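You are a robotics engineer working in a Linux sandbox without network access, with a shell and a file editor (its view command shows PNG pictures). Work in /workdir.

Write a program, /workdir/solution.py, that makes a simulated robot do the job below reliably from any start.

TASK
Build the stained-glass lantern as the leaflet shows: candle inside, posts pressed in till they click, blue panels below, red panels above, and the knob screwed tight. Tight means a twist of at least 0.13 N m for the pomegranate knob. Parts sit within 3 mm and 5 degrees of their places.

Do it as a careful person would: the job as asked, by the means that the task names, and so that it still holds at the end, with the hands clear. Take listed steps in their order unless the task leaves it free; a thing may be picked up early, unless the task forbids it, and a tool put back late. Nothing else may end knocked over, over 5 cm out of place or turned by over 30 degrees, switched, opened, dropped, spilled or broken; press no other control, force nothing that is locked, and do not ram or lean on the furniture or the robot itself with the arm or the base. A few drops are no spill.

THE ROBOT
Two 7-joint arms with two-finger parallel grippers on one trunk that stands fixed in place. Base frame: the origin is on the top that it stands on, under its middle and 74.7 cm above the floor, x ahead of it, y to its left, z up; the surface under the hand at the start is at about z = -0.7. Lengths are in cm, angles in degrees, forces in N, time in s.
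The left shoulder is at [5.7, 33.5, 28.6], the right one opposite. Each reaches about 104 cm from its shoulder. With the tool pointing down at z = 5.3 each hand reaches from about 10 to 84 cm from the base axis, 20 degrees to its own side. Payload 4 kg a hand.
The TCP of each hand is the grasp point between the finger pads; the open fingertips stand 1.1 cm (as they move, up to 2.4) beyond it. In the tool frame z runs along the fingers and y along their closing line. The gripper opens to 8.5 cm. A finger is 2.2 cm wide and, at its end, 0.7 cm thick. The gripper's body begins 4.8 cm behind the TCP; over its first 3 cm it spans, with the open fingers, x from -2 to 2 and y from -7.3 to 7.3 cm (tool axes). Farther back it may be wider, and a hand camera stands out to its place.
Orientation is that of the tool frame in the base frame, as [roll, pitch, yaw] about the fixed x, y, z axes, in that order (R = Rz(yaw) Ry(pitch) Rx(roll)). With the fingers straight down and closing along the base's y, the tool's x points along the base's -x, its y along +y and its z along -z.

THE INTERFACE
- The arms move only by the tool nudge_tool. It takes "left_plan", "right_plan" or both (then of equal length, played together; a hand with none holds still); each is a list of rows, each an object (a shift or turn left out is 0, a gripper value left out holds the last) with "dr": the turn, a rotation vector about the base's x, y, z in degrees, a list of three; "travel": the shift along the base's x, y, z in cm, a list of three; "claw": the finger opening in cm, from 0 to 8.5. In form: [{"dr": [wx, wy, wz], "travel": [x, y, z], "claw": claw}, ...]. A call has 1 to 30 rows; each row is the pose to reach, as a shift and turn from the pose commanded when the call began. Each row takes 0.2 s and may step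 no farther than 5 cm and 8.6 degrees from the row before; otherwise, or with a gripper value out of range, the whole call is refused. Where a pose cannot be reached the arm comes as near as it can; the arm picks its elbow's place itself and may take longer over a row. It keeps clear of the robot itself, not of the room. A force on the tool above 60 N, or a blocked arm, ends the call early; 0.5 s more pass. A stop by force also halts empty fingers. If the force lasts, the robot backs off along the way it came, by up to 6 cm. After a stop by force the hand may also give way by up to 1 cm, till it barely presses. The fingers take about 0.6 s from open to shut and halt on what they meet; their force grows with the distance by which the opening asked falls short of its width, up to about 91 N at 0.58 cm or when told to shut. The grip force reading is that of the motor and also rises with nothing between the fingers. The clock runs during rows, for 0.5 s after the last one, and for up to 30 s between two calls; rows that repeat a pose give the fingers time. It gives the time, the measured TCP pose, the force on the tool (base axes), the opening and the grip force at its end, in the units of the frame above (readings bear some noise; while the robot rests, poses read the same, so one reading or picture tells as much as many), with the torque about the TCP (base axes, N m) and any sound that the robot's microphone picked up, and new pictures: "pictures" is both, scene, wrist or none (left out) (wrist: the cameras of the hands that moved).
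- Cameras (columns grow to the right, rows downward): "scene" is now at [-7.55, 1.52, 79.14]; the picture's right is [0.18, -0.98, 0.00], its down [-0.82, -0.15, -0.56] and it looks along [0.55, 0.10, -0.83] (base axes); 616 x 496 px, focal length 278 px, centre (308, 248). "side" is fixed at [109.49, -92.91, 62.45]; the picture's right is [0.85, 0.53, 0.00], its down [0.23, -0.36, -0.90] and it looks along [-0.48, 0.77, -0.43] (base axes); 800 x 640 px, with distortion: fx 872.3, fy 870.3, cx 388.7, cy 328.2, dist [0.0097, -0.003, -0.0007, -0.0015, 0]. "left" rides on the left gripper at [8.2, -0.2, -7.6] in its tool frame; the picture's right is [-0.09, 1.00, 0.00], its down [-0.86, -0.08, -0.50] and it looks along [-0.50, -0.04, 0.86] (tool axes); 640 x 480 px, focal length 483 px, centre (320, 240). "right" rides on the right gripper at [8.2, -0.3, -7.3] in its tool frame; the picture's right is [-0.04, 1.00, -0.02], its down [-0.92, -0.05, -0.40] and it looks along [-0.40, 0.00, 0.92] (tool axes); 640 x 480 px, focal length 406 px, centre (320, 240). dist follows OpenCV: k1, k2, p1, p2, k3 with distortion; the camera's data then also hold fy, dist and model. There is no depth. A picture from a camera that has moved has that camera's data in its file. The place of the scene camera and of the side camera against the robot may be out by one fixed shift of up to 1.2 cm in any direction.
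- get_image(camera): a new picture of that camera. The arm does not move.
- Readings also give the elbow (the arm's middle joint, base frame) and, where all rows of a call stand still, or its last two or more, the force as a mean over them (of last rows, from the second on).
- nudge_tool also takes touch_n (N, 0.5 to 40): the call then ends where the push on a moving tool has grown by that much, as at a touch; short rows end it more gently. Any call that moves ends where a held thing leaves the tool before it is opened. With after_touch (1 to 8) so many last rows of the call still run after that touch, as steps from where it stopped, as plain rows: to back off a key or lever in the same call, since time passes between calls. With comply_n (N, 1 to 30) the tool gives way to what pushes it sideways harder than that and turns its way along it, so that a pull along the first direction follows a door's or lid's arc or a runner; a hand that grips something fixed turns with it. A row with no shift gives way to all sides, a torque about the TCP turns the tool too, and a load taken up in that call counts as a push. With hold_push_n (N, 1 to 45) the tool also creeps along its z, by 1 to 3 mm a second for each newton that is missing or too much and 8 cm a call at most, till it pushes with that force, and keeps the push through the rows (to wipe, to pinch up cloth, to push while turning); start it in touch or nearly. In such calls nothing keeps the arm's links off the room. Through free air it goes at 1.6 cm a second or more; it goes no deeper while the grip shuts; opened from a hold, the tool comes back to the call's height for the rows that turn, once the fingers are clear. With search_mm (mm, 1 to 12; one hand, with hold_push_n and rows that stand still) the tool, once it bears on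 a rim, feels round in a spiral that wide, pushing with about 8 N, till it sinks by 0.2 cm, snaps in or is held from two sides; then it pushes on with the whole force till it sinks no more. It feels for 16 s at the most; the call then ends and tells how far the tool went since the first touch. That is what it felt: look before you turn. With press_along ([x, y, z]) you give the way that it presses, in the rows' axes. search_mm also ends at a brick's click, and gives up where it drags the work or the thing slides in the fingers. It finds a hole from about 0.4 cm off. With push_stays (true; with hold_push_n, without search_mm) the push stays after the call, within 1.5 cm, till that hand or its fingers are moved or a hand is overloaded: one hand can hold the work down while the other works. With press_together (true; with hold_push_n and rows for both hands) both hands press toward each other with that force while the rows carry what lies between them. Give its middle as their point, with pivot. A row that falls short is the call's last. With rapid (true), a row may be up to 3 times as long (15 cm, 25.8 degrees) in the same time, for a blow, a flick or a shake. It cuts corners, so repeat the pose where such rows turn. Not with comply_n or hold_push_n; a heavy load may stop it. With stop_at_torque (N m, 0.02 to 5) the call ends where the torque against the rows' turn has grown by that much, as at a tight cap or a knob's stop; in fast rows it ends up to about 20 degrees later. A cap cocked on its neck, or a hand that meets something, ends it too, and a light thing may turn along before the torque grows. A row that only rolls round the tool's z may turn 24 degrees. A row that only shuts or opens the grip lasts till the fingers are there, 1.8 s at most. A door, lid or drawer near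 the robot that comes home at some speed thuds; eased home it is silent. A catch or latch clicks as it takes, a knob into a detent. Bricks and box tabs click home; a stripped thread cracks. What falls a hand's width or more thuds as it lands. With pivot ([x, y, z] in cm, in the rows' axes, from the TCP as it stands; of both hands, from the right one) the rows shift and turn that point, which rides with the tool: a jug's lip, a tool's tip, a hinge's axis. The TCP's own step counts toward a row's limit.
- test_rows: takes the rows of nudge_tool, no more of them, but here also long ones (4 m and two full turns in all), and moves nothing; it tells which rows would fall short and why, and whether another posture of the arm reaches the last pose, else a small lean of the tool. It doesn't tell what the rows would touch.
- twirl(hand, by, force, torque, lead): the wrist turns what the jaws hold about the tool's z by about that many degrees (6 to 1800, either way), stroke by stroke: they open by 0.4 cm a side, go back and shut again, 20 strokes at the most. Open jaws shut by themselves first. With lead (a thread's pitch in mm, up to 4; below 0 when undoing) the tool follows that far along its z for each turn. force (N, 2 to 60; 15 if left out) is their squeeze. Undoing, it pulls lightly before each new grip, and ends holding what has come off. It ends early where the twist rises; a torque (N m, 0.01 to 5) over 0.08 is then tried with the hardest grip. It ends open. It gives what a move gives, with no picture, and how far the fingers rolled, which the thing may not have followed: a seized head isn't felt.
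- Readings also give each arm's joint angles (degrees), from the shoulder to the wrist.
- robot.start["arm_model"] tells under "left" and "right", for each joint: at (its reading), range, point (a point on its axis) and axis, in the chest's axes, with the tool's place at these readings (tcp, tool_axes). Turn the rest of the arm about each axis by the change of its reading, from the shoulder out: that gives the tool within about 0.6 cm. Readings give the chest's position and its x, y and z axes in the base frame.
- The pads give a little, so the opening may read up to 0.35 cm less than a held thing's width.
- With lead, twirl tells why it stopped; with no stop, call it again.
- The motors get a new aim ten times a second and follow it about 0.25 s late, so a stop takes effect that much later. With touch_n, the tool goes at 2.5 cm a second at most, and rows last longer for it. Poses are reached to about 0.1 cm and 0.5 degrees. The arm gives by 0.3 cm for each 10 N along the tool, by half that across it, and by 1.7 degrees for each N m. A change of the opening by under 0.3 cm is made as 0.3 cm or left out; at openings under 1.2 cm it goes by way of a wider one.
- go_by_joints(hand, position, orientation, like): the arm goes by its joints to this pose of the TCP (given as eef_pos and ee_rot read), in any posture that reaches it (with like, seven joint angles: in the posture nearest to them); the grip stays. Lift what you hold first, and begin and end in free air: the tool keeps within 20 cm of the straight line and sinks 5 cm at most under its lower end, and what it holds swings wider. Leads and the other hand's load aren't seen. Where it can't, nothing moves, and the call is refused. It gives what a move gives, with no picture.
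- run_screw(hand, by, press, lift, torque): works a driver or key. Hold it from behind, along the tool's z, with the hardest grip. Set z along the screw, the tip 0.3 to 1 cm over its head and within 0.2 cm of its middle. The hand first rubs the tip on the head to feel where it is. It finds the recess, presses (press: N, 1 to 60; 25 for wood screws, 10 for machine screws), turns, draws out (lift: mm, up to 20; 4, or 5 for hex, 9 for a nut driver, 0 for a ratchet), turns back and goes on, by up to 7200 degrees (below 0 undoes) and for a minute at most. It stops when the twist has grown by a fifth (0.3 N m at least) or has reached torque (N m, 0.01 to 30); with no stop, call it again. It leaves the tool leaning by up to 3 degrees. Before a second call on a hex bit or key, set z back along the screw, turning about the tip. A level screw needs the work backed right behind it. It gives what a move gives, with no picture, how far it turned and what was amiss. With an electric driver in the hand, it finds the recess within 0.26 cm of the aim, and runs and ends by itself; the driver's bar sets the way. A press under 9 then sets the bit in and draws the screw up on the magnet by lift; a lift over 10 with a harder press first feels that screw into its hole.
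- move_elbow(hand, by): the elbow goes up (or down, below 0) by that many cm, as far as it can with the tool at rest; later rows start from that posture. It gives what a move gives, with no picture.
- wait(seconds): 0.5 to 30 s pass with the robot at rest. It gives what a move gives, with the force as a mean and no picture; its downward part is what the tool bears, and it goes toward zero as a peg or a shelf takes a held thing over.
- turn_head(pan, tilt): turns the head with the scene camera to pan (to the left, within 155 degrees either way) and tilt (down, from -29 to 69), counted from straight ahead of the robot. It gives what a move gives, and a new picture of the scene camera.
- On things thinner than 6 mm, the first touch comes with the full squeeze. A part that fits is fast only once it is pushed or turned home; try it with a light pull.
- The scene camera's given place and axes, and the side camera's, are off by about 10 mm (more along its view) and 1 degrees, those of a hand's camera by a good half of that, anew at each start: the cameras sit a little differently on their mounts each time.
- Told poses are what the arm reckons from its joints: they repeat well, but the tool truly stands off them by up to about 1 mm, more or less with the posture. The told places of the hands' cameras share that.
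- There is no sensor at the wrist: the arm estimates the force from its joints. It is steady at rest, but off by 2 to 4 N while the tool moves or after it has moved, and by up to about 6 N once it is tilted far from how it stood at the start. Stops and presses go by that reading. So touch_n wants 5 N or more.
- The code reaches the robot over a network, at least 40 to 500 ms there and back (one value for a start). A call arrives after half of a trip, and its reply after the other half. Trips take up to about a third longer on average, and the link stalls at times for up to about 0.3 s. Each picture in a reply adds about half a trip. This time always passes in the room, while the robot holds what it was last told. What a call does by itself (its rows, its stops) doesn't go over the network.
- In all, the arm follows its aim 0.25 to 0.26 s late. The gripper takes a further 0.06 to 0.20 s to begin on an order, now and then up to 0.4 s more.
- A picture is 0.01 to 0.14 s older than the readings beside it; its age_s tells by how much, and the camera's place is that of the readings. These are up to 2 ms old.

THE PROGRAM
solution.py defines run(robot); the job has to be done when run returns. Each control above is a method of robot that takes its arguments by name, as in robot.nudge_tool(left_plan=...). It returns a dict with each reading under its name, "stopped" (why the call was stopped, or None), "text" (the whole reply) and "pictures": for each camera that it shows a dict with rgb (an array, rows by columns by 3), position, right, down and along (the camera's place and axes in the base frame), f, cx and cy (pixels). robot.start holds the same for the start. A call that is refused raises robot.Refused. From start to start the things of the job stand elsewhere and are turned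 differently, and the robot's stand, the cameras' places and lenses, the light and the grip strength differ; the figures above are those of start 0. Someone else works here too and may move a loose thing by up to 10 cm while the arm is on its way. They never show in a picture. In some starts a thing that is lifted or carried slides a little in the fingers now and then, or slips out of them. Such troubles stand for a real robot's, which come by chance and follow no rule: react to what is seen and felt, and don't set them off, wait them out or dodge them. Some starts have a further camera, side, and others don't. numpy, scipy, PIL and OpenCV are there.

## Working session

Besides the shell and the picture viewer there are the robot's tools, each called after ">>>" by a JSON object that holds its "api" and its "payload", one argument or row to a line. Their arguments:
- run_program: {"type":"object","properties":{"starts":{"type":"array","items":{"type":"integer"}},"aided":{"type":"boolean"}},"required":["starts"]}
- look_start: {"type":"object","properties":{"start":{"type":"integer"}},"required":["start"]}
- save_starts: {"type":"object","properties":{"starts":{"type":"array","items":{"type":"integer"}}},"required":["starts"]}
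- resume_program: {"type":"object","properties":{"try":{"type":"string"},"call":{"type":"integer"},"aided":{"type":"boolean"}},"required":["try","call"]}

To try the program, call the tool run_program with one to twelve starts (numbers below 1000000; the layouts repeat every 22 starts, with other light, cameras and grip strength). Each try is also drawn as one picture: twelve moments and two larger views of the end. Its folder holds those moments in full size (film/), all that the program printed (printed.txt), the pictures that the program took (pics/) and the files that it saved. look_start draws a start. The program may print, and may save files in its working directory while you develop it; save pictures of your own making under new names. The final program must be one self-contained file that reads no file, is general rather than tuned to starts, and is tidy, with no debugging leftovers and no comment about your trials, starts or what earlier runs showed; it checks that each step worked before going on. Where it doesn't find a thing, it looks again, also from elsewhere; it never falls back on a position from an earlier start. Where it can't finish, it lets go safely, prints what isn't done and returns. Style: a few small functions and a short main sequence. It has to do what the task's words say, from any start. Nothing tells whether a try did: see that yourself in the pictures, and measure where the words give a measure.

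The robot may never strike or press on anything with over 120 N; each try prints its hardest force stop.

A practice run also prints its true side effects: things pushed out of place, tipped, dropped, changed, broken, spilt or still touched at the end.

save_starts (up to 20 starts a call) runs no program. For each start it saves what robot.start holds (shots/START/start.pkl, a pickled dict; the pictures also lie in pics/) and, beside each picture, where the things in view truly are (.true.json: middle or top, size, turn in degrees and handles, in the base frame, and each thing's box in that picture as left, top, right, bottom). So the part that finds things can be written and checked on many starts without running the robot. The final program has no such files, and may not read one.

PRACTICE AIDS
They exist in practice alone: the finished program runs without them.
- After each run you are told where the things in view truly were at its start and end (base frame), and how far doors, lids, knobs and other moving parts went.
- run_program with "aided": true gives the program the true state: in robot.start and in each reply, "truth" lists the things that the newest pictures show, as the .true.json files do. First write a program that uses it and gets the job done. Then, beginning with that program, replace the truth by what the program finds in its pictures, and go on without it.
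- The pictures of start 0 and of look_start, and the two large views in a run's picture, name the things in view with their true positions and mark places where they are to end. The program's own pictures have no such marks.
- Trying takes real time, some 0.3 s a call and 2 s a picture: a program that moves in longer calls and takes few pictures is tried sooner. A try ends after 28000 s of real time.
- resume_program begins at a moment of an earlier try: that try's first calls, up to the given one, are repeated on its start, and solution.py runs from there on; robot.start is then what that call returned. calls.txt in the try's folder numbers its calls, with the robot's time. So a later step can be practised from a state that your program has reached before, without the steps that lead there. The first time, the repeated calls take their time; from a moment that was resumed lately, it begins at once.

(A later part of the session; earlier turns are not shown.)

```bash
cd /workdir && cat src/40_arm.py src/45_calibrate.py src/50_table.py
```

```text
# ---------------------------------------------------------------- arms

class Arm:
    """One arm with its gripper and hand camera."""

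    def __init__(self, robot, name):
        self.robot, self.name, self.side = robot, name, 1 if name == "left" else -1
        model = robot.start["arm_model"][name]
        shoulder, elbow, wrist = np.array(model["point"])[[1, 3, 5]]
        self.shoulder = shoulder + robot.start["chest position"]
        self.links = norm(elbow - shoulder), norm(wrist - elbow), norm(model["tcp"] - wrist)
        self.home = yawed(170 * self.side, (34, 50 * self.side, 40)) @ DOWN
        self.heard = ""
        self.read(robot.start)
        self.held = None  # a held thing has its pose in the tool frame
        self.told_mount = inv(self.pose) @ camera_pose(robot.start["pictures"][name])
        self.mount, self.wood = self.told_mount.copy(), np.zeros(3)  # all views share these, so they change in place

    def read(self, reply):
        self.reply, self.width, self.torque = reply, reply[self.name + "_grip_width"], reply[self.name + "_moment"][2]
        self.heard += str(reply.get("heard") or "")
        turn = Rotation.from_euler("xyz", reply[self.name + "_ee_rot"], degrees=True)
        self.pose = pose(reply[self.name + "_eef_pos"], turn.as_rotvec(degrees=True))

    def look(self):
        picture = self.robot.get_image(camera=self.name)["pictures"][self.name]
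        return View(picture, camera_pose(picture) @ inv(self.told_mount), self.mount, self.wood).mask_out(fingers(self.width))

    def over(self, position, yaw):
        """The tool pose that puts the camera at this place, looking straight down."""
        return yawed(yaw + 90, position) @ pose(turn=(180, 0, 0)) @ inv(self.mount)

    def wrist(self, T):
        """The wrist's place as seen from the shoulder."""
        return T[:3, 3] - self.links[2] * T[:3, 2] - self.shoulder

    def angles(self, T):
        """The tool's lean (a rotation vector), its yaw, and that yaw counted from the wrist's mid-range."""
        lean = swing(-UP, T[:3, 2])
        middle = heading(self.wrist(T)) + 175 * self.side
        twist = (heading(-(pose(turn=-lean) @ T)[:3, 0]) - middle + 180) % 360 - 180
        return lean, middle + twist, twist

    def reaches(self, T, spare=0.0):
        wrist, (upper, lower, _) = self.wrist(T), self.links
        span = norm(wrist)
        if not 25.5 + spare < span < upper + lower - 1.6 - spare or T[2, 2] > -0.55 or T[1, 3] * self.side < -26:
            return False
        droop = np.degrees(np.arccos((lower ** 2 + span ** 2 - upper ** 2) / (2 * lower * span)))
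        forearm = apply(pose(turn=droop * unit(np.cross(UP, wrist))), unit(wrist))
        return forearm @ T[:3, 2] > np.cos(np.radians(114 - 4 * spare)) and abs(self.angles(T)[2]) < 150 - 15 * spare

    def line(self, A, B, step=4.5):
        """Poses from A to B, turning the way round that the wrist allows."""
        (lean0, yaw0, _), (lean1, yaw1, _) = self.angles(A), self.angles(B)
        shift = B[:3, 3] - A[:3, 3]
        n = int(max(norm(shift) / step, (abs(yaw1 - yaw0) + norm(lean1 - lean0)) / 8)) + 1
        return [pose(A[:3, 3] + t * shift, lean0 + t * (lean1 - lean0)) @ yawed(yaw0 + t * (yaw1 - yaw0)) @ DOWN
                for t in np.arange(1, n + 1) / n]

    def route(self, A, B, heights, width, held):
        """Poses that lead up from A, across everything in the way and down to B; none if out of reach."""
        points = hand_points(round(width, 1))
        if held:
            points = np.r_[points, apply(held.pose, held.kind.shape.points)]

        def leg(A, B):
            level = max(T[2, 3] - heights.gap(heights.travel, apply(T, points)) for T in [A] + self.line(A, B, 1.5))
            up, down = (raised(T, max(0, level - T[2, 3])) for T in (A, B))
            return self.line(A, up) + [up] + self.line(up, down) + [down] + self.line(down, B)

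        nearer = [[pose(0.4 * (self.home - T)[:3, 3] * [1, 1, 0]) @ T] for T in (B, A)]
        ways = (sum(map(leg, [A] + via, via + [B]), []) for via in [[]] + nearer)
        return next((way for way in ways if all(self.reaches(T, -0.3) for T in way)), [])

    def follow(self, poses, claw=None, **options):
        """Goes through the poses and tells whether it got to the last one."""
        poses = [self.pose] + poses
        for i in range(1, len(poses), 30):
            rows = [dict(travel=shift.tolist(), dr=turn.tolist(), **({} if claw is None else {"claw": float(claw)}))
                    for shift, turn in (change(poses[i - 1], T) for T in poses[i:i + 30])]
            self.read(self.robot.nudge_tool(**{self.name + "_plan": rows}, **options))
            if self.held and ("left the tool" in self.reply["text"] or self.width < 0.15):
                self.held = None
                raise Trouble(f"a part slipped from the {self.name} hand")
            if self.reply["stopped"] or not near(poses[i + len(rows) - 1], self.pose, 1, 3):
                return False
        return True

    def move(self, T, step=4.5, **options):
        return self.follow(self.line(self.pose, T, step) + [T, T], **options)

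    def travel(self, T, heights, claw=None):
        way = self.route(self.pose, T, heights, claw or self.width, self.held)
        if not (way and self.follow(way + [T, T], claw)):
            raise Trouble(f"the {self.name} arm could not get to {T[:3, 3].round()}")

    def lower(self, T, height):
        """Lowers the tool onto T from this height, slowly at both ends, till it touches; gives the height left."""
        levels = [height]
        while levels[-1] > -0.7:
            levels.append(levels[-1] - (0.5 if 1 < levels[-1] < height - 2 else 0.18))
        self.follow([raised(T, level) for level in levels], touch_n=6)
        return (self.pose - T)[2, 3]

    def grip(self, claw):
        self.follow([self.pose] * 2, claw)

    def unwind(self):
        """Rises and turns the wrist away from the end of its range, then goes home."""
        sense = self.side * np.sign(self.reply[self.name + "_joint angles"][6])
        high = raised(self.pose, self.home[2, 3] - self.pose[2, 3])
        self.follow(self.line(self.pose, high) + [high @ yawed(-sense * a) for a in range(0, 81, 8)], 8.5)
        self.move(self.home)


# ---------------------------------------------------------------- hand cameras

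def survey(arm, shift=0):
    """Pictures from above of this arm's half of the table."""
    views = []
    for y, x in [(y, x) for y, way in ((54, 1), (37, -1), (20, 1), (3, -1)) for x in (31, 46, 61)[::way]]:
        arm.move(arm.over((x - shift, (y + shift) * arm.side, 48), 180 * arm.side), claw=8.5)
        views.append(arm.look())
    return views


def circle(arm, centre):
    """Pictures of one place, with the camera turned four ways."""
    away, views = unit((centre - arm.shoulder) * [1, 1, 0]), []
    for twist in (-125, -45, 45, 125):
        upright = arm.over(43 * UP, heading(away) + 175 * arm.side + twist)
        poses = [pose(centre, lean * np.cross(away, UP)) @ upright for lean in range(5, 30, 3)]
        for T in [T for T in poses if arm.reaches(T, 0.3)][:1]:
            arm.move(T)
            views.append(arm.look())
    return views


def align_with_fingers(arm, views):
    """Corrects the camera's place by where the fingers show; returns a picture of the fingers alone."""
    still, shape = copy(views[0]).mask_out([]), pads(arm.width)
    still.image = np.median([view.image for view in views], 0)
    shifts = product(np.linspace(-1.2, 1.2, 8), np.linspace(-1.2, 1.2, 8), np.linspace(-2.8, 2.8, 9))
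    fits = (fit(shape, still.tool @ pose(arm.mount[:3, :3] @ d), [still], (1, 1, 1, 0, 0, 0), (14, 8, 4, 2, 2))
            for d in shifts)
    arm.mount[:] = inv(max(fits, key=last)[0]) @ still.camera
    for view in views:
        view.mask_out(fingers(arm.width))
    return still


def spot_base(views):
    """The rough pose and size of the lantern's base, and how well it fits."""
    found = []
    for size in (0.96, 1, 1.04, 1.08):
        shape = joined([(BASE, scaled(size))])
        for T in candidates(shape, pose(-0.5 * UP), views, np.arange(0, 90, 3), 3):
            found.append((size, *fit(shape, T, views, (1, 1, 1, 0, 0, 3))))
    return max(found, key=last, default=(1, np.eye(4), 0))


def calibrate(arm):
    """Finds how the camera sits on the hand, from the fingers and the base: views, base pose, kit size."""
    for shift in (0, 5, -3):
        views = survey(arm, shift)
        still = align_with_fingers(arm, views)
        size, rough, _ = spot_base(views[6:])
        around, tool = circle(arm, rough[:3, 3]), views[-2].tool

        def attempt(tilt):
            def unpack(q):
                fix = pose(q[:3], q[3:6] + tilt)
                return fix, placed(rough, apply(tool @ fix @ inv(tool), rough[:3, 3]) + q[6:9]) @ yawed(q[9]), size + q[10]

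            def base_in(q, view):
                fix, T, s = unpack(q)
                return inv(view.tool @ fix @ view.mount) @ T @ scaled(s)

            terms = [(BASE, view, base_in) for view in views[6:] + around]
            terms.append((pads(arm.width), still, lambda q, view: inv(unpack(q)[0] @ view.mount)))
            q, score = solve(terms, [0.1] * 3 + [1] * 6 + [3, 0.03], (8, 6, 4, 3, 2, 2))
            return *unpack(q), score

        fix, base, size, score = max(map(attempt, product((-0.8, 0, 0.8), (-0.8, 0, 0.8), [0])), key=last)
        if score > 0.55:
            arm.mount[:] = fix @ arm.mount
            arm.wood += np.median(tints(views, apply(base, size * ring(3.3, 2.8, n=60))), 0)
            arm.move(arm.home)
            return views, base, size
    raise Trouble("the lantern's base was not found")


# ---------------------------------------------------------------- what is on the table

STEPS = ("base", "candle", "post", "blue panel", "rail", "red panel", "frame", "roof", "knob")
NUDGES = [(0, 0, 0), (0.3, 0, 0), (-0.3, 0, 0), (0, 0.3, 0), (0, -0.3, 0)]
LEFT_PARTS, RIGHT_PARTS = ("post", "frame", "roof", "candle", "knob"), ("blue panel", "red panel", "rail")


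class Table:
    """Where the lantern, the loose parts and the fixtures are."""

    def __init__(self, base, size, arms):
        self.kinds, self.size, self.level, self.base = kit(size), size, base[2, 3], base
        self.loose, self.built = [Thing(self.kinds["base"], base)], []  # built parts have poses in the base's frame
        self.fixtures = [Thing(self.kinds["pedestal"], pose((*arm.shoulder[:2], self.level))) for arm in arms]

    def things(self):
        return [Thing(part.kind, self.base @ part.pose) for part in self.built] + self.loose + self.fixtures

    def heights(self, without=None):
        return Heights([thing for thing in self.things() if thing is not without], self.level)

    def build_on(self, base):
        self.loose.remove(base)
        self.base, self.built = base.pose, [Thing(base.kind, np.eye(4))]

    def free_seats(self, kind):
        return [self.base @ T for T in kind.seats if not any(near(T, part.pose, 0.5, 360) for part in self.built)]

    def to_do(self):
        return [kind for kind in map(self.kinds.get, STEPS) if self.free_seats(kind)]

    def missing(self, kind):
        return len(self.free_seats(kind)) - sum(part.kind is kind for part in self.loose)

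    def taken(self, kind, T):
        return any(thing.covers(apply(T, kind.middle)) for thing in self.things())

    def resting(self, kind, turn=(0, 0, 0), height=0.0):
        T = pose(turn=turn)
        return raised(T, self.level + height * self.size - apply(T, kind.shape.points)[:, 2].min())

    def settled(self, kind, T):
        """A pose that is almost level made level, and one almost on the table or a board put onto it."""
        axis = max(np.r_[T[:3, :3].T, -T[:3, :3].T], key=last)
        if axis[2] > 0.999:
            T = placed(pose(turn=swing(axis, UP)) @ T, T[:3, 3])
        gaps = self.level + np.array([0, BOARD * self.size]) - apply(T, kind.shape.points)[:, 2].min()
        return raised(T, sum(gap for gap in gaps if -0.15 < gap < 0.35))

    def free_places(self, part, turn=(0, 0, 0), yaws=(0, 90), step=4):
        """Poses for a part on flat and empty ground, those with the most room round them first."""
        heights, rest, places = self.heights(part), self.resting(part.kind, turn), []
        others = cKDTree(np.vstack([thing.points for thing in self.things()
                                    if thing is not part and "board" not in thing.kind.name]))
        for x, y, yaw in product(range(26, 59, step), range(-40, 41, step), yaws):
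            T = yawed(yaw, (x, y, 0)) @ rest
            points = apply(T, part.kind.shape.skin[::5])
            ground = heights.close[heights.cells(points)].min()
            if heights.roomy[heights.cells(points)].max() < min(ground + 0.1, self.level + 1):
                room = min(others.query(points[::20])[0].min(), 8) - 0.05 * norm((T - part.pose)[:2, 3])
                places.append((raised(T, ground - self.level), room))
        return [T for T, room in sorted(places, key=last, reverse=True)]

    def screened(self, part):
        """A part's shape as its neighbours hide it."""
        close = [thing for thing in self.things() if norm((thing.pose - part.pose)[:2, 3]) < (35 if thing in self.fixtures else 9)]
        return part.kind.shape.behind([(thing.kind.shape, inv(part.pose) @ thing.pose) for thing in close if thing is not part])

    def in_sight(self, part, views):
        """How many of the views show most of the part."""
        shape = self.screened(part)
        eyes = [apply(inv(part.pose), view.camera[:3, 3]) for view in views if view.shows(part.points)]
        return sum(len(shape.visible(eye)) > 0.55 * len(part.kind.shape.visible(eye)) for eye in eyes)

    def refit(self, part, views, poses=(), reaches=(5, 4, 3, 2, 2)):
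        """A part's pose as the views show it, starting from its own or from these poses, and how well it fits."""
        shape, doubt = self.screened(part), part.kind.doubt if abs(part.pose[2, 2]) > 0.999 else FREE
        T, score = max((fit(shape, T, views, doubt, reaches) for T in poses or [part.pose]), key=last)
        return self.settled(part.kind, T), score

    def refit_lantern(self, views, poses=()):
        """Tells whether the views show the lantern, where it stood or else at one of these poses."""
        shape = joined([(part.kind.shape, part.pose) for part in self.built])
        poses = poses or [pose(d) @ self.base for d in NUDGES]
        T, score = max((fit(shape, T, views, (.5, .5, 0, 0, 0, 2)) for T in poses), key=last)
        if score > 0.42:
            self.base = max(T @ QUARTERS, key=lambda T: T[:3, 0] @ self.base[:3, 0])
        return score > 0.42

    def find_fixture(self, name, views, side):
        """Adds a fixture that stands to this side of the base."""
        kind = self.kinds[name]
        poses = candidates(kind.shape, self.resting(kind), views, np.arange(-45, 45, 1.5), 99)
        poses = [T for T in poses if (T - self.base)[:2, 3] @ side > 12][:14]
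        fits = [fit(kind.shape, T, views, (1, 2, 0, 0, 0, 1), (30, 20, 12, 8, 5, 3, 2)) for T in poses]
        self.fixtures += [Thing(kind, T) for T, score in sorted(fits, key=last)[-1:] if score > 0.3]

    def judge(self, kind, poses, views):
        """Fits a part at each of the poses that is free and in sight; the best fits first. Rails aren't yellow."""
        fits = []
        for T in poses:
            if not self.taken(kind, T) and self.in_sight(Thing(kind, T), views) > 1:
                T, score = self.refit(Thing(kind, T), views)
                yellow = np.median(tints(views, apply(T, 0.5 * kind.shape.points)) @ (-1, 2, -1))
                fits.append((T, score - max(0, yellow) * (kind.name == "rail")))
        return sorted(fits, key=last, reverse=True)

    def find(self, kind, views, rests):
        """Adds those missing parts of this kind that the views show in one of the resting poses."""
        poses, count = [], 50 if kind.name == "rail" else 4 * self.missing(kind) + 6
        for rest in rests:
            radius = norm(apply(rest, kind.shape.points)[:, :2], axis=1).max()
            alike = sum(np.allclose(rest[2], (rest @ turn)[2]) for turn in kind.turns)
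            poses += candidates(kind.shape, rest, views, np.arange(0, 360 / alike, 17 / radius), count, kind.name in ("post", "knob"))
        lengthwise = np.eye(3)[np.ptp(kind.shape.points, axis=0).argmax()]
        for enough in (0.62, 0.5):
            fits = self.judge(kind, poses, views) if self.missing(kind) > 0 else []
            for T, score in fits:
                if self.missing(kind) > 0 and score > enough and not self.taken(kind, T):
                    self.loose.append(Thing(kind, T, redness(T, views)))
            unsure = [T for T, score in fits if not self.taken(kind, T)][:8]
            poses = [T @ pose(d * lengthwise) for T in unsure for d in np.linspace(-3.5, 3.5, 11)]

    def sort_panels(self):
        blue, red = self.kinds["blue panel"], self.kinds["red panel"]
        panels = sorted((part for part in self.loose if part.kind in (blue, red)), key=lambda part: part.redness)
        blues = max(sum(part.redness < 0 for part in panels), len(panels) - len(self.free_seats(red)))
        for i, part in enumerate(panels):
            part.kind = blue if i < min(blues, len(self.free_seats(blue))) else red

    def update(self, views, names):
        """Forgets the parts that are no longer where they were, and looks for the missing ones."""
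        for part in [part for part in self.loose if self.in_sight(part, views) > 2]:
            part.pose, score = self.refit(part, views)
            if score < 0.35:
                self.loose.remove(part)
        for kind in map(self.kinds.get, names):
            if self.missing(kind) > 0:
                turns = [(0, 0, 0), (90, 0, 0)] if kind.name == "rail" else [(0, 0, 0)]
                heights = (BOARD,) if kind.name == "post" else (0, BOARD)
                self.find(kind, views, [self.resting(kind, *way) for way in product(turns, heights)])
        self.sort_panels()

    def find_at_seats(self, views):
        """Finds a part that was left in or on its place. It counts as built if it sits right and needs no force."""
        kind = self.to_do()[0]
        for seat in self.free_seats(kind):
            fits = self.judge(kind, [raised(seat, h) for h in np.arange(0, kind.entry + 0.3, 0.4)], views)
            if fits and fits[0][1] > 0.5 and self.missing(kind) > 0:
                if near(fits[0][0], seat, 0.28, 2.5) and kind.name not in ("post", "knob"):
                    self.built.append(Thing(kind, inv(self.base) @ seat))
                else:
                    self.loose.append(Thing(kind, fits[0][0], 1 if kind.name == "red panel" else -1))

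    def review(self, views):
        """After a mishap: finds the lantern again, and parts that have moved or fallen."""
        if len(views) < 3:
            return
        base = self.kinds["base"]
        if self.built and not self.refit_lantern(views):
            poses = candidates(base.shape, self.resting(base), views, np.arange(0, 90, 3), 3)
            self.refit_lantern(views, [P for T in poses for P in T @ QUARTERS])
        if len(self.built) == 1:
            self.loose.append(Thing(self.built.pop().kind, self.base))
        self.update(views, STEPS)
        self.find_at_seats(views)
        for kind in map(self.kinds.get, ("post", "candle", "knob") + RIGHT_PARTS):
            if self.missing(kind) > 0:
                self.find(kind, views, [self.resting(kind, (90, 0, 0), height) for height in (0, BOARD, 1.2, 1.7, 2.2)])
        self.sort_panels()

    def take_stock(self, left, right):
        self.find_fixture("leaflet", left[6:] + right, (-1, 0))
        self.find_fixture("post board", left, (0, 1))
        self.find_fixture("panel board", right, (0, -1))
        self.update(left, LEFT_PARTS)
        self.update(right, RIGHT_PARTS)
```

```bash
cd /workdir && cat src/60_plan.py; cat dev/hooks.py
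```

```text
# ---------------------------------------------------------------- planning a move

HOVER = 1.5  # how far above its seat's mouth a part is lined up
REACH = 60  # the greatest remoteness at which the lantern can be built
BACK = pose(-5 * UP)  # from a grasp to where its approach begins


@dataclass
class Hold:
    """An arm holding a part that is at this pose, and how awkward that is."""
    arm: Arm
    grasp: Grasp
    pose: np.ndarray
    cost: float = 0.0

    @property
    def tool(self):
        return self.pose @ self.grasp.pose


@dataclass
class Plan:
    """Where a part is taken and where it is put, and on the way perhaps given and taken over."""
    start: Hold
    goal: Hold
    seated: bool = False
    meeting: tuple = ()


def strain(arm, T, hand, heights):
    """How awkward a tool pose is; infinite where it is out of reach or the hand would touch something."""
    if not (arm.reaches(T) and arm.reaches(T @ BACK)) or heights.gap(heights.close, points := apply(T, hand)) < 0.02:
        return np.inf
    cramped = heights.gap(heights.roomy, points) < 0.02
    return (arm.angles(T)[2] / 100) ** 2 + cramped + sum(not arm.reaches(raised(T, h), 1) for h in (0, 15))


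def remoteness(arms, T):
    """How far a place is from the shoulders. The left arm's parts allow its hand to lean, so it reaches farther."""
    return max(norm((T[:3, 3] - arm.shoulder)[:2]) - 10 * (arm.name == "left") for arm in arms)


class Planner:
    """Finds the next move for one part."""

    def __init__(self, arms, table, part):
        self.arms, self.table, self.part, self.kind, self.heights = arms, table, part, part.kind, table.heights(part)
        self.ways = [Hold(arm, grasp, part.pose, grasp.cost + 2 * i)
                     for i, arm in enumerate(arms) for grasp in self.kind.grasps]
        self.picks = self.holds(self.ways, [part.pose])
        if not self.picks and self.kind.name == "rail":  # a rail also turns to meet pads that come a little askew
            self.picks = self.holds(self.ways, [raised(part.pose, 0.25) @ pose(turn=(a, 0, 0)) for a in (10, -10)])

    def holds(self, ways, poses):
        """Those of the ways that can hold the part at one of the poses, the easiest first."""
        found = []
        for way in ways:
            options = [(P, strain(way.arm, P @ way.grasp.pose, way.grasp.hand, self.heights) + 3 * i / len(poses))
                       for i, T in enumerate(poses) for P in T @ self.kind.turns if (P @ way.grasp.pose)[2, 2] < -0.5]
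            T, cost = min(options, key=last, default=(None, np.inf))
            found.append(Hold(way.arm, way.grasp, T, way.cost + cost))
        return sorted((hold for hold in found if hold.cost < np.inf), key=lambda hold: hold.cost)

    def carries(self, start, goal, height=HOVER):
        held = Thing(self.kind, inv(start.grasp.pose))
        return start.arm.route(start.tool, raised(goal.tool, height), self.heights, start.grasp.width, held)

    def seat_holds(self, ways):
        """Holds at the free seat that is farthest away. The knob has to be held along its axis."""
        seats = self.table.free_seats(self.kind) or [self.table.base @ T for T in self.kind.seats]
        seat = max(seats, key=lambda T: norm(T[:3, 3] - self.ways[0].arm.shoulder))
        return self.holds([way for way in ways if self.kind.name != "knob" or way.grasp.pose[2, 2] < -0.999], [seat])

    def to_seat(self):
        if self.kind.name == "base":
            return self.to_building_site()
        for goal in self.seat_holds(self.picks):
            start = next(pick for pick in self.picks if pick.arm is goal.arm and pick.grasp is goal.grasp)
            if self.carries(start, goal, self.kind.entry + 2 * HOVER):
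                return Plan(start, goal, seated=True)

    def to_building_site(self):
        """Takes the base to where both arms can work on it."""
        yaw = heading(self.part.pose[:3, 0])
        places = self.table.free_places(self.part, yaws=yaw + np.array([0, 12, -12, 24, -24]), step=2)
        places = [T for T in places if remoteness(self.arms, T) < REACH - 2]
        return self.to_table(places[:40])

    def to_table(self, places):
        for start in self.picks:
            for goal in self.holds([start], places):
                if self.carries(start, goal):
                    return Plan(start, goal)

    def meeting(self, giver, taker):
        """Two holds in the air, with each hand leaning to its own side and well clear of the other."""
        giver_hand = cKDTree(apply(giver.grasp.pose, giver.grasp.hand))
        for turn in self.kind.turns:
            G = turn @ taker.grasp.pose
            if giver_hand.query(apply(G, taker.grasp.hand), distance_upper_bound=2)[0].min() > 1.2:
                axes = [(0, -hold.arm.side, -1) for hold in (giver, taker)], [giver.grasp.pose[:3, 2], G[:3, 2]]
                R = pose(turn=Rotation.align_vectors(*axes)[0].as_rotvec(degrees=True))
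                for T in (yawed(yaw, (44, 0, 32)) @ R for yaw in (0, -25, 25)):
                    pair = Hold(giver.arm, giver.grasp, T), Hold(taker.arm, taker.grasp, T @ turn)
                    if all(strain(hold.arm, hold.tool, hold.grasp.hand, self.heights) < 2 for hold in pair):
                        return pair

    def by_other_hand(self, places):
        """The other hand takes the part over and stands it up."""
        upright = [way for way in self.ways if way.grasp.pose[2, 2] < -0.9 and way.grasp.opening > way.grasp.width + 1]
        for start, taker in sorted(product(self.picks, upright), key=lambda pair: pair[0].cost + pair[1].cost):
            square = abs(start.grasp.pose[:3, 2] @ taker.grasp.pose[:3, 2]) < 0.5
            if start.arm is not taker.arm and square and (pair := self.meeting(start, taker)):
                for goal in self.holds([taker], places):
                    if self.carries(start, pair[0]) and self.carries(pair[1], goal):
                        return Plan(start, goal, meeting=pair)

    def to_better_place(self):
        """Stands the part where it can be taken for its seat; failing that, lays it with its top toward the robot."""
        ways = self.seat_holds(self.ways)[:3]
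        places = [T for T in self.table.free_places(self.part) if self.holds(ways, [T])][:60]
        lying = self.table.free_places(self.part, (0, -90, 0), (-30, 0, 30))[:60]
        if self.kind.name == "post":
            return self.to_table(lying)
        return self.to_table(places) or self.by_other_hand(places) or self.to_table(lying)




# ================= development hooks (not part of the final program)
import pickle, time, os, traceback
np.set_printoptions(precision=2,suppress=True,linewidth=200)
_LOG=open('log.txt','w'); _T0=time.time(); _N=[0]
def log(*a): print('%3d %4.0f'%(_N[0],time.time()-_T0),*a,file=_LOG,flush=True)
def show(T): return '[%.2f %.2f %.2f] y%.1f t%.1f'%(*T[:3,3],heading(T[:3,0]),np.degrees(np.arccos(np.clip(abs(T[2,2]),-1,1))))
def dshow(A,B): s,t=change(A,B); return 'd%s r%s'%(s,t.round(1))
class _Robot:
    def __init__(s,r): s.r=r; s.start=r.start; s.Refused=r.Refused
    def __getattr__(s,k):
        def f(**kw):
            try: out=getattr(s.r,k)(**kw)
            except s.r.Refused as e: log('REFUSED',k,e); raise
            _N[0]+=1
            if k=='get_image':
                p=out['pictures'][kw['camera']]; cv2.imwrite('v%03d.jpg'%_N[0],p['rgb'][:,:,::-1],[1,96]); s.truth=out.get('truth')
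            else:
                h=kw.get('hand') or ('left' if 'left_plan' in kw else 'right'); o={a:b for a,b in kw.items() if 'plan' not in a}
                if o or out['stopped'] or out.get('heard') or 'reach' in out['text'] or len(kw.get(h+'_plan',[]))==2:
                    extra=[l for l in out['text'].split('\n') if not l.startswith(('left_','right_','left joints','right joints','chest','head ','time_s'))]
                    log('   ',h[0],k if k!='nudge_tool' else '',o,out[h+'_eef_pos'],'F',out[h+'_wrist_force'],'w',out[h+'_grip_width'],out[h+'_gripper_force'],' / '.join(extra).replace('the force on the tool changed by as much as was asked; the commanded pose now lies on the row\'s line, as far along as the tool got','touch').replace(' (left hand)','').replace(' (right hand)','')[:330])
            return out
        return f
_look=Arm.look
def _l(self):
    v=_look(self); v.n=_N[0]; pickle.dump(dict(tool=v.tool,mount=v.mount,wood=v.wood,focal=v.focal,centre=v.centre,width=self.width,held=self.held and (self.held.kind.name,self.held.pose),truth=self.robot.truth),open('v%03d.pkl'%v.n,'wb'))
    if self.held and self.robot.truth:
        k=self.held.kind; P=v.tool@self.held.pose; V=np.vstack(k.shape.pieces); c=apply(P,(V.max(0)+V.min(0))/2)
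        x=min(self.robot.truth,key=lambda x:norm(x['centre']-c))
        if norm(x['centre']-c)<3: log('     true in hand',(x['centre']-c)@P[:3,:3],'tilt',x['tilt'])
    return v
Arm.look=_l
def overlay(view,items,tag):
    z=2; im=cv2.resize((255*(view.image[:,:,::-1].clip(0,255)/255)**.7).astype('u1'),None,fx=z,fy=z,interpolation=cv2.INTER_CUBIC)
    for (shape,T),col in zip(items,[(0,255,0),(255,255,0),(0,0,255)]*9):
        M=inv(view.camera)@T
        for u in view.pixels(M,shape.points[shape.visible(inv(M)[:3,3])]):
            if abs(u).max()<1e4: cv2.circle(im,tuple(np.round((u+.5)*z-.5).astype(int)),1,col,-1)
    cv2.imwrite('o%03d_%s.jpg'%(view.n,tag.replace(' ','')),im)
_FITS=[]; _fit=fit
def fit(shape,T,views,*a,**k):
    r=_fit(shape,T,views,*a,**k); _FITS.append((shape,T,views,*r)); del _FITS[:-200]; return r
def report(tag):
    groups={}
    for f in _FITS: groups.setdefault(id(f[0]),[]).append(f)
    per={}
    for g in groups.values():
        b=max(g,key=last); log('  fit',tag,'%.2f'%b[4],dshow(np.eye(4),inv(g[0][1])@b[3]),np.array(sorted(x[4] for x in g)[-2:-5:-1]) if len(g)>1 else '')
        for v in b[2]: per.setdefault(v.n,[v,[]])[1].append((b[0],b[3])); per[v.n][0]=v
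    for v,items in per.values(): overlay(v,items,tag)
    _FITS.clear()
def wrap(cls,name,before=None,after=None):
    if not hasattr(cls,name): return
    f=getattr(cls,name)
    def g(*a,**k):
        if before: before(*a,**k)
        try: r=f(*a,**k)
        except Trouble as e:
            log('  TROUBLE in',name,e)
            if after and 0<len(_FITS)<150: report(name)
            raise
        if after: after(r,*a,**k)
        return r
    setattr(cls,name,g)
for _n in ('inspect','sight','check_seat','check_hold'): wrap(Builder,_n,lambda *a,**k:_FITS.clear(),lambda r,*a,_n=_n,**k:report(_n))
def _plan(b,part,p):
    log('  plan',p.start.arm.name,part.kind.name,'SEAT' if p.seated else 'HANDOVER' if p.meeting else 'RELAY','grasp',show(p.start.grasp.pose),'open %.1f'%p.start.grasp.opening,'from',show(p.start.pose),'to',show(p.goal.pose))
wrap(Builder,'carry_out',_plan)
wrap(Builder,'tighten',None,lambda r,*a:log('  TORQUE %.2f'%r))
def _upd(r,t,views,*a,**k):
    log('  review',[v.n for v in views],'missing',{n:t.missing(k) for n,k in t.kinds.items() if t.missing(k)>0},'base',show(t.base),[(x.kind.name,show(x.pose)) for x in t.loose if x not in t._old] if t._old else '')
wrap(Table,'review',lambda t,*a,**k:setattr(t,'_old',list(t.loose)),_upd)
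_lower=Arm.lower
def _low(a,T,h,*x,**k):
    r=_lower(a,T,h,*x,**k); log('   left',(a.pose-T)[:3,3],'of %.1f'%h); return r
Arm.lower=_low
def print(*a,file=None,**k):
    import builtins; builtins.print(*a,file=file,**k)
    if file is None: log('PRINT',*a)
def state(b):
    t=b.table; P=lambda L:[(x.kind.name,x.pose,x.redness) for x in L]
    return dict(base=t.base,size=t.size,level=t.level,built=P(t.built),loose=P(t.loose),fixtures=P(t.fixtures),n=_N[0],
        arms=[{k:v for k,v in vars(a).items() if k not in ('robot','reply','held')} for a in b.arms])
def _inst(b,name,*a): pickle.dump(state(b),open('s%03d.pkl'%_N[0],'wb')); log('ADVANCE',name.name)
wrap(Builder,'advance',_inst)
wrap(Builder,'__init__',None,lambda r,b,*a:log('stock',len(b.table.loose),len(b.table.fixtures),'base',show(b.table.base),'size %.3f'%state(b)['size']))
def restore(b,robot,s):
    b.robot=robot; b.arms=[]
    for d in s['arms']:
        a=Arm.__new__(Arm); vars(a).update(d); a.robot=robot; a.held=None; a.read(robot.start); b.arms.append(a)
    t=b.table=Table(s['base'],s['size'],[]); t.level=s['level']
    for k in ('built','loose','fixtures'): setattr(t,k,[Thing(t.kinds[n],*T) for n,*T in s[k]])
    _N[0]=s['n']; b.spot,b.shifts=t.base,cycle((5,0,-3))
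def resumed(b): b.build(); b.park(); print('to do',[k.name for k in b.table.to_do()])
_run=run
def run(robot):
    cv2.setNumThreads(1)
    robot=_Robot(robot)
    try:
        if 'RESUME' in globals():
            b=Builder.__new__(Builder); s=pickle.load(open(RESUME,'rb'))
            if 'left_eef_pos' not in robot.start: robot.start=robot.r.wait(seconds=.5); s['n']+=1
            restore(b,robot,s); resumed(b)
        else: _run(robot)
    except Exception: print(traceback.format_exc()[-400:])
    print('calls',_N[0],'wall %.0f'%(time.time()-_T0))
```

```bash
cd /workdir && cat src/70_job.py
```

```text
# ---------------------------------------------------------------- the job

SEARCH = np.vstack([np.zeros((2, 3)), ring(0.12, 0, n=4), rect(0.13, 0.13, 0), ring(0.28, 0, n=4)])
LEAD = 0.125  # the pitch of the knob's thread
TIGHT = 0.2  # N m that must be felt on the knob; this leaves room for the reading's error


class Builder:
    """Both arms at work."""

    def __init__(self, robot):
        self.robot, self.arms = robot, [Arm(robot, "left"), Arm(robot, "right")]
        for arm in self.arms:
            arm.unwind()
        (left, right), bases, sizes = zip(*map(calibrate, self.arms))
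        self.table = Table(placed(bases[0], np.mean(bases, 0)[:3, 3]), np.mean(sizes), self.arms)
        self.table.take_stock(left, right)
        self.spot, self.shifts = self.table.base, cycle((5, 0, -3))

    def nearest_first(self, T):
        return sorted(self.arms, key=lambda arm: norm(T[:3, 3] - arm.shoulder))

    def park(self, but=None):
        for arm in self.arms:
            if arm is not but and not arm.held and not near(arm.pose, arm.home, 1, 5):
                arm.travel(arm.home, self.table.heights())

    def go(self, arm, T, claw=None):
        self.park(but=arm)
        arm.travel(T, self.table.heights(), claw)

    # looking

    def views_from(self, arm, choices):
        """One picture for each list of tool poses, from the first of them that the hand can take."""
        views, heights = [], self.table.heights()
        for poses in choices:
            for T in poses:
                clear = strain(arm, T @ pose(UP), hand_points(8.5), heights) < np.inf
                if clear and arm.route(arm.pose, T, heights, 8.5, None):
                    self.go(arm, T, 8.5)
                    views.append(arm.look())
                    break
        return views

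    def close_views(self, hold):
        """Pictures from both sides of a hold."""
        ways = list(product(((7, 0), (4.5, 0), (2, 0), (2, -15), (0, -25), (-2, -15)), (8, 12, 16)))
        return self.views_from(hold.arm, [[hold.tool @ pose((0, side * y, -back), (side * roll, 0, 0))
                                           for (y, roll), back in ways] for side in (1, -1)])

    def inspect(self, part, hold):
        poses = [pose(d) @ part.pose for d in NUDGES + [BOARD * UP, -BOARD * UP]]
        if part.kind.name == "rail":
            poses += [T @ pose(turn=(90, 0, 0)) for T in poses]
        T, score = self.table.refit(part, self.close_views(hold), poses, (8, 6, 4, 3, 2, 2))
        if score < 0.36:
            self.table.loose.remove(part)
            raise Trouble(f"the {part.kind.name} is not where it was")
        part.pose = T

    def sight(self, arm, T):
        """Sees, from two places near T, how the part sits in the hand and where the lantern stands."""
        held, views = arm.held, []
        for aside in ((0.7, 0.8, 1.5), (0, 0, 0)):
            arm.move(pose(aside) @ T)
            views.append(arm.look())
        still, shape = copy(views[-1]), joined([(held.kind.shape, held.pose)])
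        still.image = np.mean([view.image for view in views], 0)
        spread = (0, 0, .02, 0, 0, 0) if "panel" in held.kind.name else (.03, .003, .03, .05, .15, .05)
        fits = [fit(shape, raised(still.tool, -d), [still], spread) for d in (0, .25, .5, .75, 1, -.25)]
        held.pose = inv(still.tool) @ max(fits, key=last)[0] @ held.pose
        hidden = fingers(arm.width) + [apply(held.pose, piece) for piece in held.kind.shape.pieces]
        if not self.table.refit_lantern([view.mask_out(hidden) for view in views]):
            raise Trouble("the lantern is not where it was")

    def check_seat(self, part, hold, short):
        """Sees that a part which was let go is in its place. Short is how far above it the hand felt it stop."""
        T, score = fit(self.table.screened(part), part.pose, self.close_views(hold), (.03, .03, .3, .5, .5, .3))
        proud = (Thing(part.kind, T).points - part.points)[:, 2].max()
        if score < 0.3 or proud > (0.28 if short > 0.28 else 0.5):
            raise Trouble(f"the {part.kind.name} does not sit in its place")
        self.table.built.append(Thing(part.kind, inv(self.table.base) @ part.pose))

    def look_again(self):
        """Looks from all round at the place of a mishap and then, while something is missing, at the whole table."""
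        arms = self.nearest_first(self.spot)
        overhead = [arms[0].over(z * UP, 180 + twist) for z, twist in product((30, 36, 42), (0, 60, -60))]
        around = [pose((*self.spot[:2, 3], 0), lean) @ overhead for lean in ring(18, 0, n=6)]
        self.table.review(self.views_from(arms[0], around))
        for arm in arms:
            if any(self.table.missing(kind) > 0 for kind in self.table.to_do()):
                self.go(arm, arm.home, 8.5)
                self.table.review(survey(arm, next(self.shifts)))

    # handling

    def grasp(self, hold, part):
        """Closes in from BACK and grips."""
        arm, grasp, kind = hold.arm, hold.grasp, part.kind
        if not arm.move(hold.tool, 0.5, touch_n=7) and not near(arm.pose, hold.tool, 0.25, 2):
            raise Trouble(f"the hand met something on its way to the {kind.name}")
        arm.grip(0)
        if abs(arm.width - grasp.width) > 0.3:
            raise Trouble(f"the hand missed the {kind.name}")
        # The pads centre and square the part; along and across them it stays as it was.
        shift, turn = change(grasp.pose, inv(placed(hold.pose, part.pose[:3, 3])) @ arm.pose)
        closing = np.outer(grasp.pose[:3, 1], grasp.pose[:3, 1])
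        T = placed(pose(turn=closing @ turn) @ grasp.pose, grasp.pose[:3, 3] + shift - closing @ shift)
        arm.held = Thing(kind, inv(T))

    def pick(self, part, hold):
        self.go(hold.arm, hold.tool @ BACK, hold.grasp.opening)
        self.grasp(hold, part)
        self.table.loose.remove(part)
        hold.arm.move(raised(hold.arm.pose, 2.5), 0.9)

    def release(self, hold):
        hold.arm.held = None
        hold.arm.grip(hold.grasp.opening)
        hold.arm.move(hold.arm.pose @ BACK, 1.5)

    def hand_over(self, giver, taker):
        self.go(giver.arm, giver.pose @ inv(giver.arm.held.pose))
        self.go(taker.arm, taker.tool @ BACK @ BACK @ BACK, taker.grasp.opening)
        taker.arm.move(taker.tool @ BACK, 2)
        self.grasp(taker, Thing(giver.arm.held.kind, taker.pose))
        self.release(giver)
        giver.arm.move(giver.arm.pose @ BACK @ BACK)

    def set_down(self, part, hold):
        T = hold.pose @ inv(hold.arm.held.pose)
        self.go(hold.arm, raised(T, 2))
        hold.arm.lower(T, 2)
        self.release(hold)
        self.table.loose.insert(0, Thing(part.kind, hold.pose, part.redness))

    def insert(self, hold):
        """Lowers the part into its seat, trying a little to the side where it meets a rim; gives the height left."""
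        arm, kind, seat = hold.arm, hold.arm.held.kind, inv(self.table.base) @ hold.pose

        def tool(aside=(0, 0, 0)):
            return hold.pose @ pose(aside) @ inv(arm.held.pose)

        self.go(arm, raised(tool(), kind.entry + 2 * HOVER))
        arm.heard = ""
        for aside in SEARCH:
            self.sight(arm, raised(tool(), kind.entry + HOVER))
            hold.pose = self.table.base @ seat
            arm.move(raised(tool(aside), kind.entry + 0.7))
            short = arm.lower(tool(aside), kind.entry + 0.7)
            if short < min(1.2, kind.entry - 0.35):
                return short
            arm.move(raised(tool(aside), kind.entry + HOVER), 1)
        raise Trouble(f"the {kind.name} would not go in")

    def press_post(self, arm):
        for force in (18, 28, 40, 40):
            arm.move(raised(arm.pose, -3.4), 0.15, touch_n=force)
            if "snap" in arm.heard:
                return 0
        raise Trouble("the post did not click")

    def tighten(self, arm):
        """Gives the knob a slow last twist while holding the lantern down; returns the torque that it bore."""
        arm.grip(0)
        arm.follow([arm.pose @ yawed(a) for a in np.linspace(0, 12, 30)], stop_at_torque=TIGHT + 0.06, hold_push_n=10)
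        loaded = arm.torque
        arm.grip(4)
        return loaded - arm.torque

    def screw_knob(self, hold, short):
        """Runs the knob down its thread, setting the hand back on its axis after each turn."""
        arm, T = hold.arm, hold.pose @ inv(hold.arm.held.pose)
        arm.held = None
        for _ in range(12):
            arm.read(self.robot.twirl(hand=arm.name, by=360, force=15, lead=10 * LEAD, torque=0.15))
            short, stopped = max(0, short - LEAD * arm.reply["fingers rolled"] / 360), arm.reply["stopped"]
            arm.move(raised(T, short), 1)
            if stopped and self.tighten(arm) > TIGHT:
                return short
        raise Trouble("the knob did not come tight")

    def seat(self, kind, hold):
        short = self.insert(hold)
        if kind.name == "post":
            short = self.press_post(hold.arm)
        if kind.name == "knob":
            short = self.screw_knob(hold, short)
        self.release(hold)
        self.check_seat(Thing(kind, hold.pose), hold, short)

    def carry_out(self, part, plan):
        """Follows a plan. After a mishap empty hands draw back, and a part that is still held is put back."""
        try:
            self.pick(part, plan.start)
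            if plan.meeting:
                self.hand_over(*plan.meeting)
            if plan.seated:
                self.seat(part.kind, plan.goal)
            else:
                self.set_down(part, plan.goal)
        except Trouble:
            self.spot = plan.start.arm.pose
            holds = {hold.arm: hold for hold in (plan.goal, plan.start)}.values()
            for hold in sorted(holds, key=lambda hold: bool(hold.arm.held)):
                if hold.arm.held:
                    self.set_down(part, hold)
                else:
                    self.release(hold)
            raise

    def next_move(self, parts):
        """A part and a plan: to seat one of these parts, to move one to a better place, or to clear one's neighbour."""
        planner = cache(lambda part: Planner(self.nearest_first(part.pose), self.table, part))
        neighbours = [other for distance, part, other in product((3, 6, 10), parts, self.table.loose)
                      if other.kind.name != "post" and other not in parts and near(part.pose, other.pose, distance, 360)]
        options = [*product(parts, [Planner.to_seat]), *product(dict.fromkeys(parts + neighbours), [Planner.to_better_place])]
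        for part, method in options:
            if plan := method(planner(part)):
                return part, plan
        raise Trouble(f"no {self.table.to_do()[0].name} is found where a hand can take it")

    def advance(self, kind):
        """Makes one move toward seating a part of this kind."""
        parts = [part for part in self.table.loose if part.kind is kind]
        if kind.name == "base" and parts and remoteness(self.arms, parts[0].pose) < REACH:
            return self.table.build_on(parts[0])
        part, plan = self.next_move(parts)
        self.spot = part.pose
        self.inspect(part, plan.start)
        self.carry_out(*self.next_move([part] if part in parts else parts))

    def build(self):
        mishaps = 0
        for _ in range(50):
            if self.table.to_do() and mishaps < 10:
                try:
                    self.advance(self.table.to_do()[0])
                except Trouble as trouble:
                    print("Looking again:", trouble)
                    mishaps += 1
                    self.look_again()


def run(robot):
    builder = None
    try:
        builder = Builder(robot)
        builder.build()
        builder.park()
    except (Trouble, robot.Refused) as trouble:
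        print("Stopped:", trouble)
    undone = [kind.name for kind in builder.table.to_do()] if builder else STEPS
    print("Not done: " + ", ".join(undone) if undone else "The lantern is built.")
```

```bash
cd /workdir && ls runs | tail -8; for s in 23 24 30; do echo == $s; grep -n -i -E "joint|body|TROUBLE|PRINT|REFUSED" runs/016_start$s/log.txt | cut -c1-420 | head -30; done
```

```text
013_start35
013_start36
014_start36
015_start36
016_start23
016_start24
016_start30
016_start41
== 23
16: 92  248   TROUBLE in check_seat the candle does not sit in its place
19: 94  250   TROUBLE in carry_out the candle does not sit in its place
20: 94  250   TROUBLE in advance the candle does not sit in its place
21: 94  250 PRINT Looking again: the candle does not sit in its place
43:161  411   TROUBLE in advance no candle is found where a hand can take it
44:161  411 PRINT Looking again: no candle is found where a hand can take it
46:181  449     r  {} [56.11, -42.84, 36.59] F [-1.6, -3.0, 1.3] w 8.52 0.0 right hand out of reach, approached as far as the arm can: row 4 (row 4: joint 3, 5 at its end (1 is at the shoulder); short by 4.4 cm and 2.0 degrees)
47:197  463     r  {} [30.71, -4.43, 36.65] F [0.0, 1.1, 0.3] w 8.52 0.0 right hand out of reach, approached as far as the arm can: row 3 (row 3: the arm would meet the robot's body; short by 0.7 cm and 0.0 degrees)
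51:199  505     r  {} [46.57, -41.69, 23.37] F [0.8, 0.1, -0.3] w 8.52 0.0 right hand out of reach, approached as far as the arm can: row 15 (row 15: joint 6, 7 at its end (1 is at the shoulder); short by 1.1 cm and 2.0 degrees)
52:199  505   TROUBLE in inspect the right arm could not get to [ 50. -48.  16.]
53:199  505   TROUBLE in advance the right arm could not get to [ 50. -48.  16.]
54:199  505 PRINT Looking again: the right arm could not get to [ 50. -48.  16.]
58:212  525     r  {} [49.4, -48.95, 15.73] F [0.1, -1.6, -0.1] w 8.52 0.2 right hand out of reach, approached as far as the arm can: row 18 (row 18: joint 6, 7 at its end (1 is at the shoulder); short by 0.5 cm and 6.0 degrees)
59:212  525   TROUBLE in inspect the right arm could not get to [ 50. -48.  16.]
60:212  525   TROUBLE in advance the right arm could not get to [ 50. -48.  16.]
61:212  525 PRINT Looking again: the right arm could not get to [ 50. -48.  16.]
65:225  545     r  {} [49.45, -48.9, 15.71] F [-1.7, -1.4, 2.9] w 8.52 0.1 right hand out of reach, approached as far as the arm can: row 18 (row 18: joint 6, 7 at its end (1 is at the shoulder); short by 0.4 cm and 6.0 degrees)
66:225  545   TROUBLE in inspect the right arm could not get to [ 50. -48.  16.]
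67:225  545   TROUBLE in advance the right arm could not get to [ 50. -48.  16.]
68:225  545 PRINT Looking again: the right arm could not get to [ 50. -48.  16.]
72:238  565     r  {} [49.44, -48.87, 15.7] F [-0.4, -1.6, 1.5] w 8.52 0.0 right hand out of reach, approached as far as the arm can: row 18 (row 18: joint 6, 7 at its end (1 is at the shoulder); short by 0.4 cm and 6.0 degrees)
73:238  565   TROUBLE in inspect the right arm could not get to [ 50. -48.  16.]
74:238  565   TROUBLE in advance the right arm could not get to [ 50. -48.  16.]
75:238  565 PRINT Looking again: the right arm could not get to [ 50. -48.  16.]
79:251  585     r  {} [49.42, -48.99, 15.7] F [0.1, -0.1, 0.8] w 8.52 0.0 right hand out of reach, approached as far as the arm can: row 18 (row 18: joint 6, 7 at its end (1 is at the shoulder); short by 0.4 cm and 6.0 degrees)
80:251  585   TROUBLE in inspect the right arm could not get to [ 50. -48.  16.]
81:251  585   TROUBLE in advance the right arm could not get to [ 50. -48.  16.]
82:251  585 PRINT Looking again: the right arm could not get to [ 50. -48.  16.]
86:264  605     r  {} [49.4, -48.96, 15.7] F [0.5, -2.5, 1.4] w 8.52 0.1 right hand out of reach, approached as far as the arm can: row 18 (row 18: joint 6, 7 at its end (1 is at the shoulder); short by 0.5 cm and 6.0 degrees)
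87:264  605   TROUBLE in inspect the right arm could not get to [ 50. -48.  16.]
== 24
103:241  498   TROUBLE in carry_out a part slipped from the right hand
104:241  498   TROUBLE in advance a part slipped from the right hand
105:241  498 PRINT Looking again: a part slipped from the right hand
114:314  712     r  {} [55.37, -7.38, 27.48] F [-0.9, -0.7, 1.2] w 0.48 50.2 right hand out of reach, approached as far as the arm can: row 14 (row 14: joint 1 at its end (1 is at the shoulder); short by 1.8 cm and 4.0 degrees)
118:318  722   TROUBLE in carry_out the right arm could not get to [55. -3. 28.]
119:318  722   TROUBLE in advance the right arm could not get to [55. -3. 28.]
120:318  722 PRINT Looking again: the right arm could not get to [55. -3. 28.]
121:323  729     r  {} [56.31, -7.93, 20.86] F [0.7, 0.9, 0.8] w 8.53 0.1 right hand out of reach, approached as far as the arm can: row 5 (row 5: joint 1 at its end (1 is at the shoulder); short by 2.2 cm and 6.0 degrees)
122:323  729 PRINT Stopped: the right arm could not get to [56. -6. 21.]
123:323  729 PRINT Not done: blue panel, rail, red panel, frame, roof, knob
124:323  729 PRINT calls 323 wall 729
== 30
24:102  255   TROUBLE in sight the lantern is not where it was
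27:103  260   TROUBLE in carry_out the left arm could not get to [31. 25.  6.]
28:103  260   TROUBLE in advance the left arm could not get to [31. 25.  6.]
29:103  260 PRINT Looking again: the left arm could not get to [31. 25.  6.]
30:104  263 PRINT Stopped: the left arm could not get to [42.  2. 20.]
31:104  263 PRINT Not done: candle, post, blue panel, rail, red panel, frame, roof, knob
32:104  263 PRINT calls 104 wall 263
```

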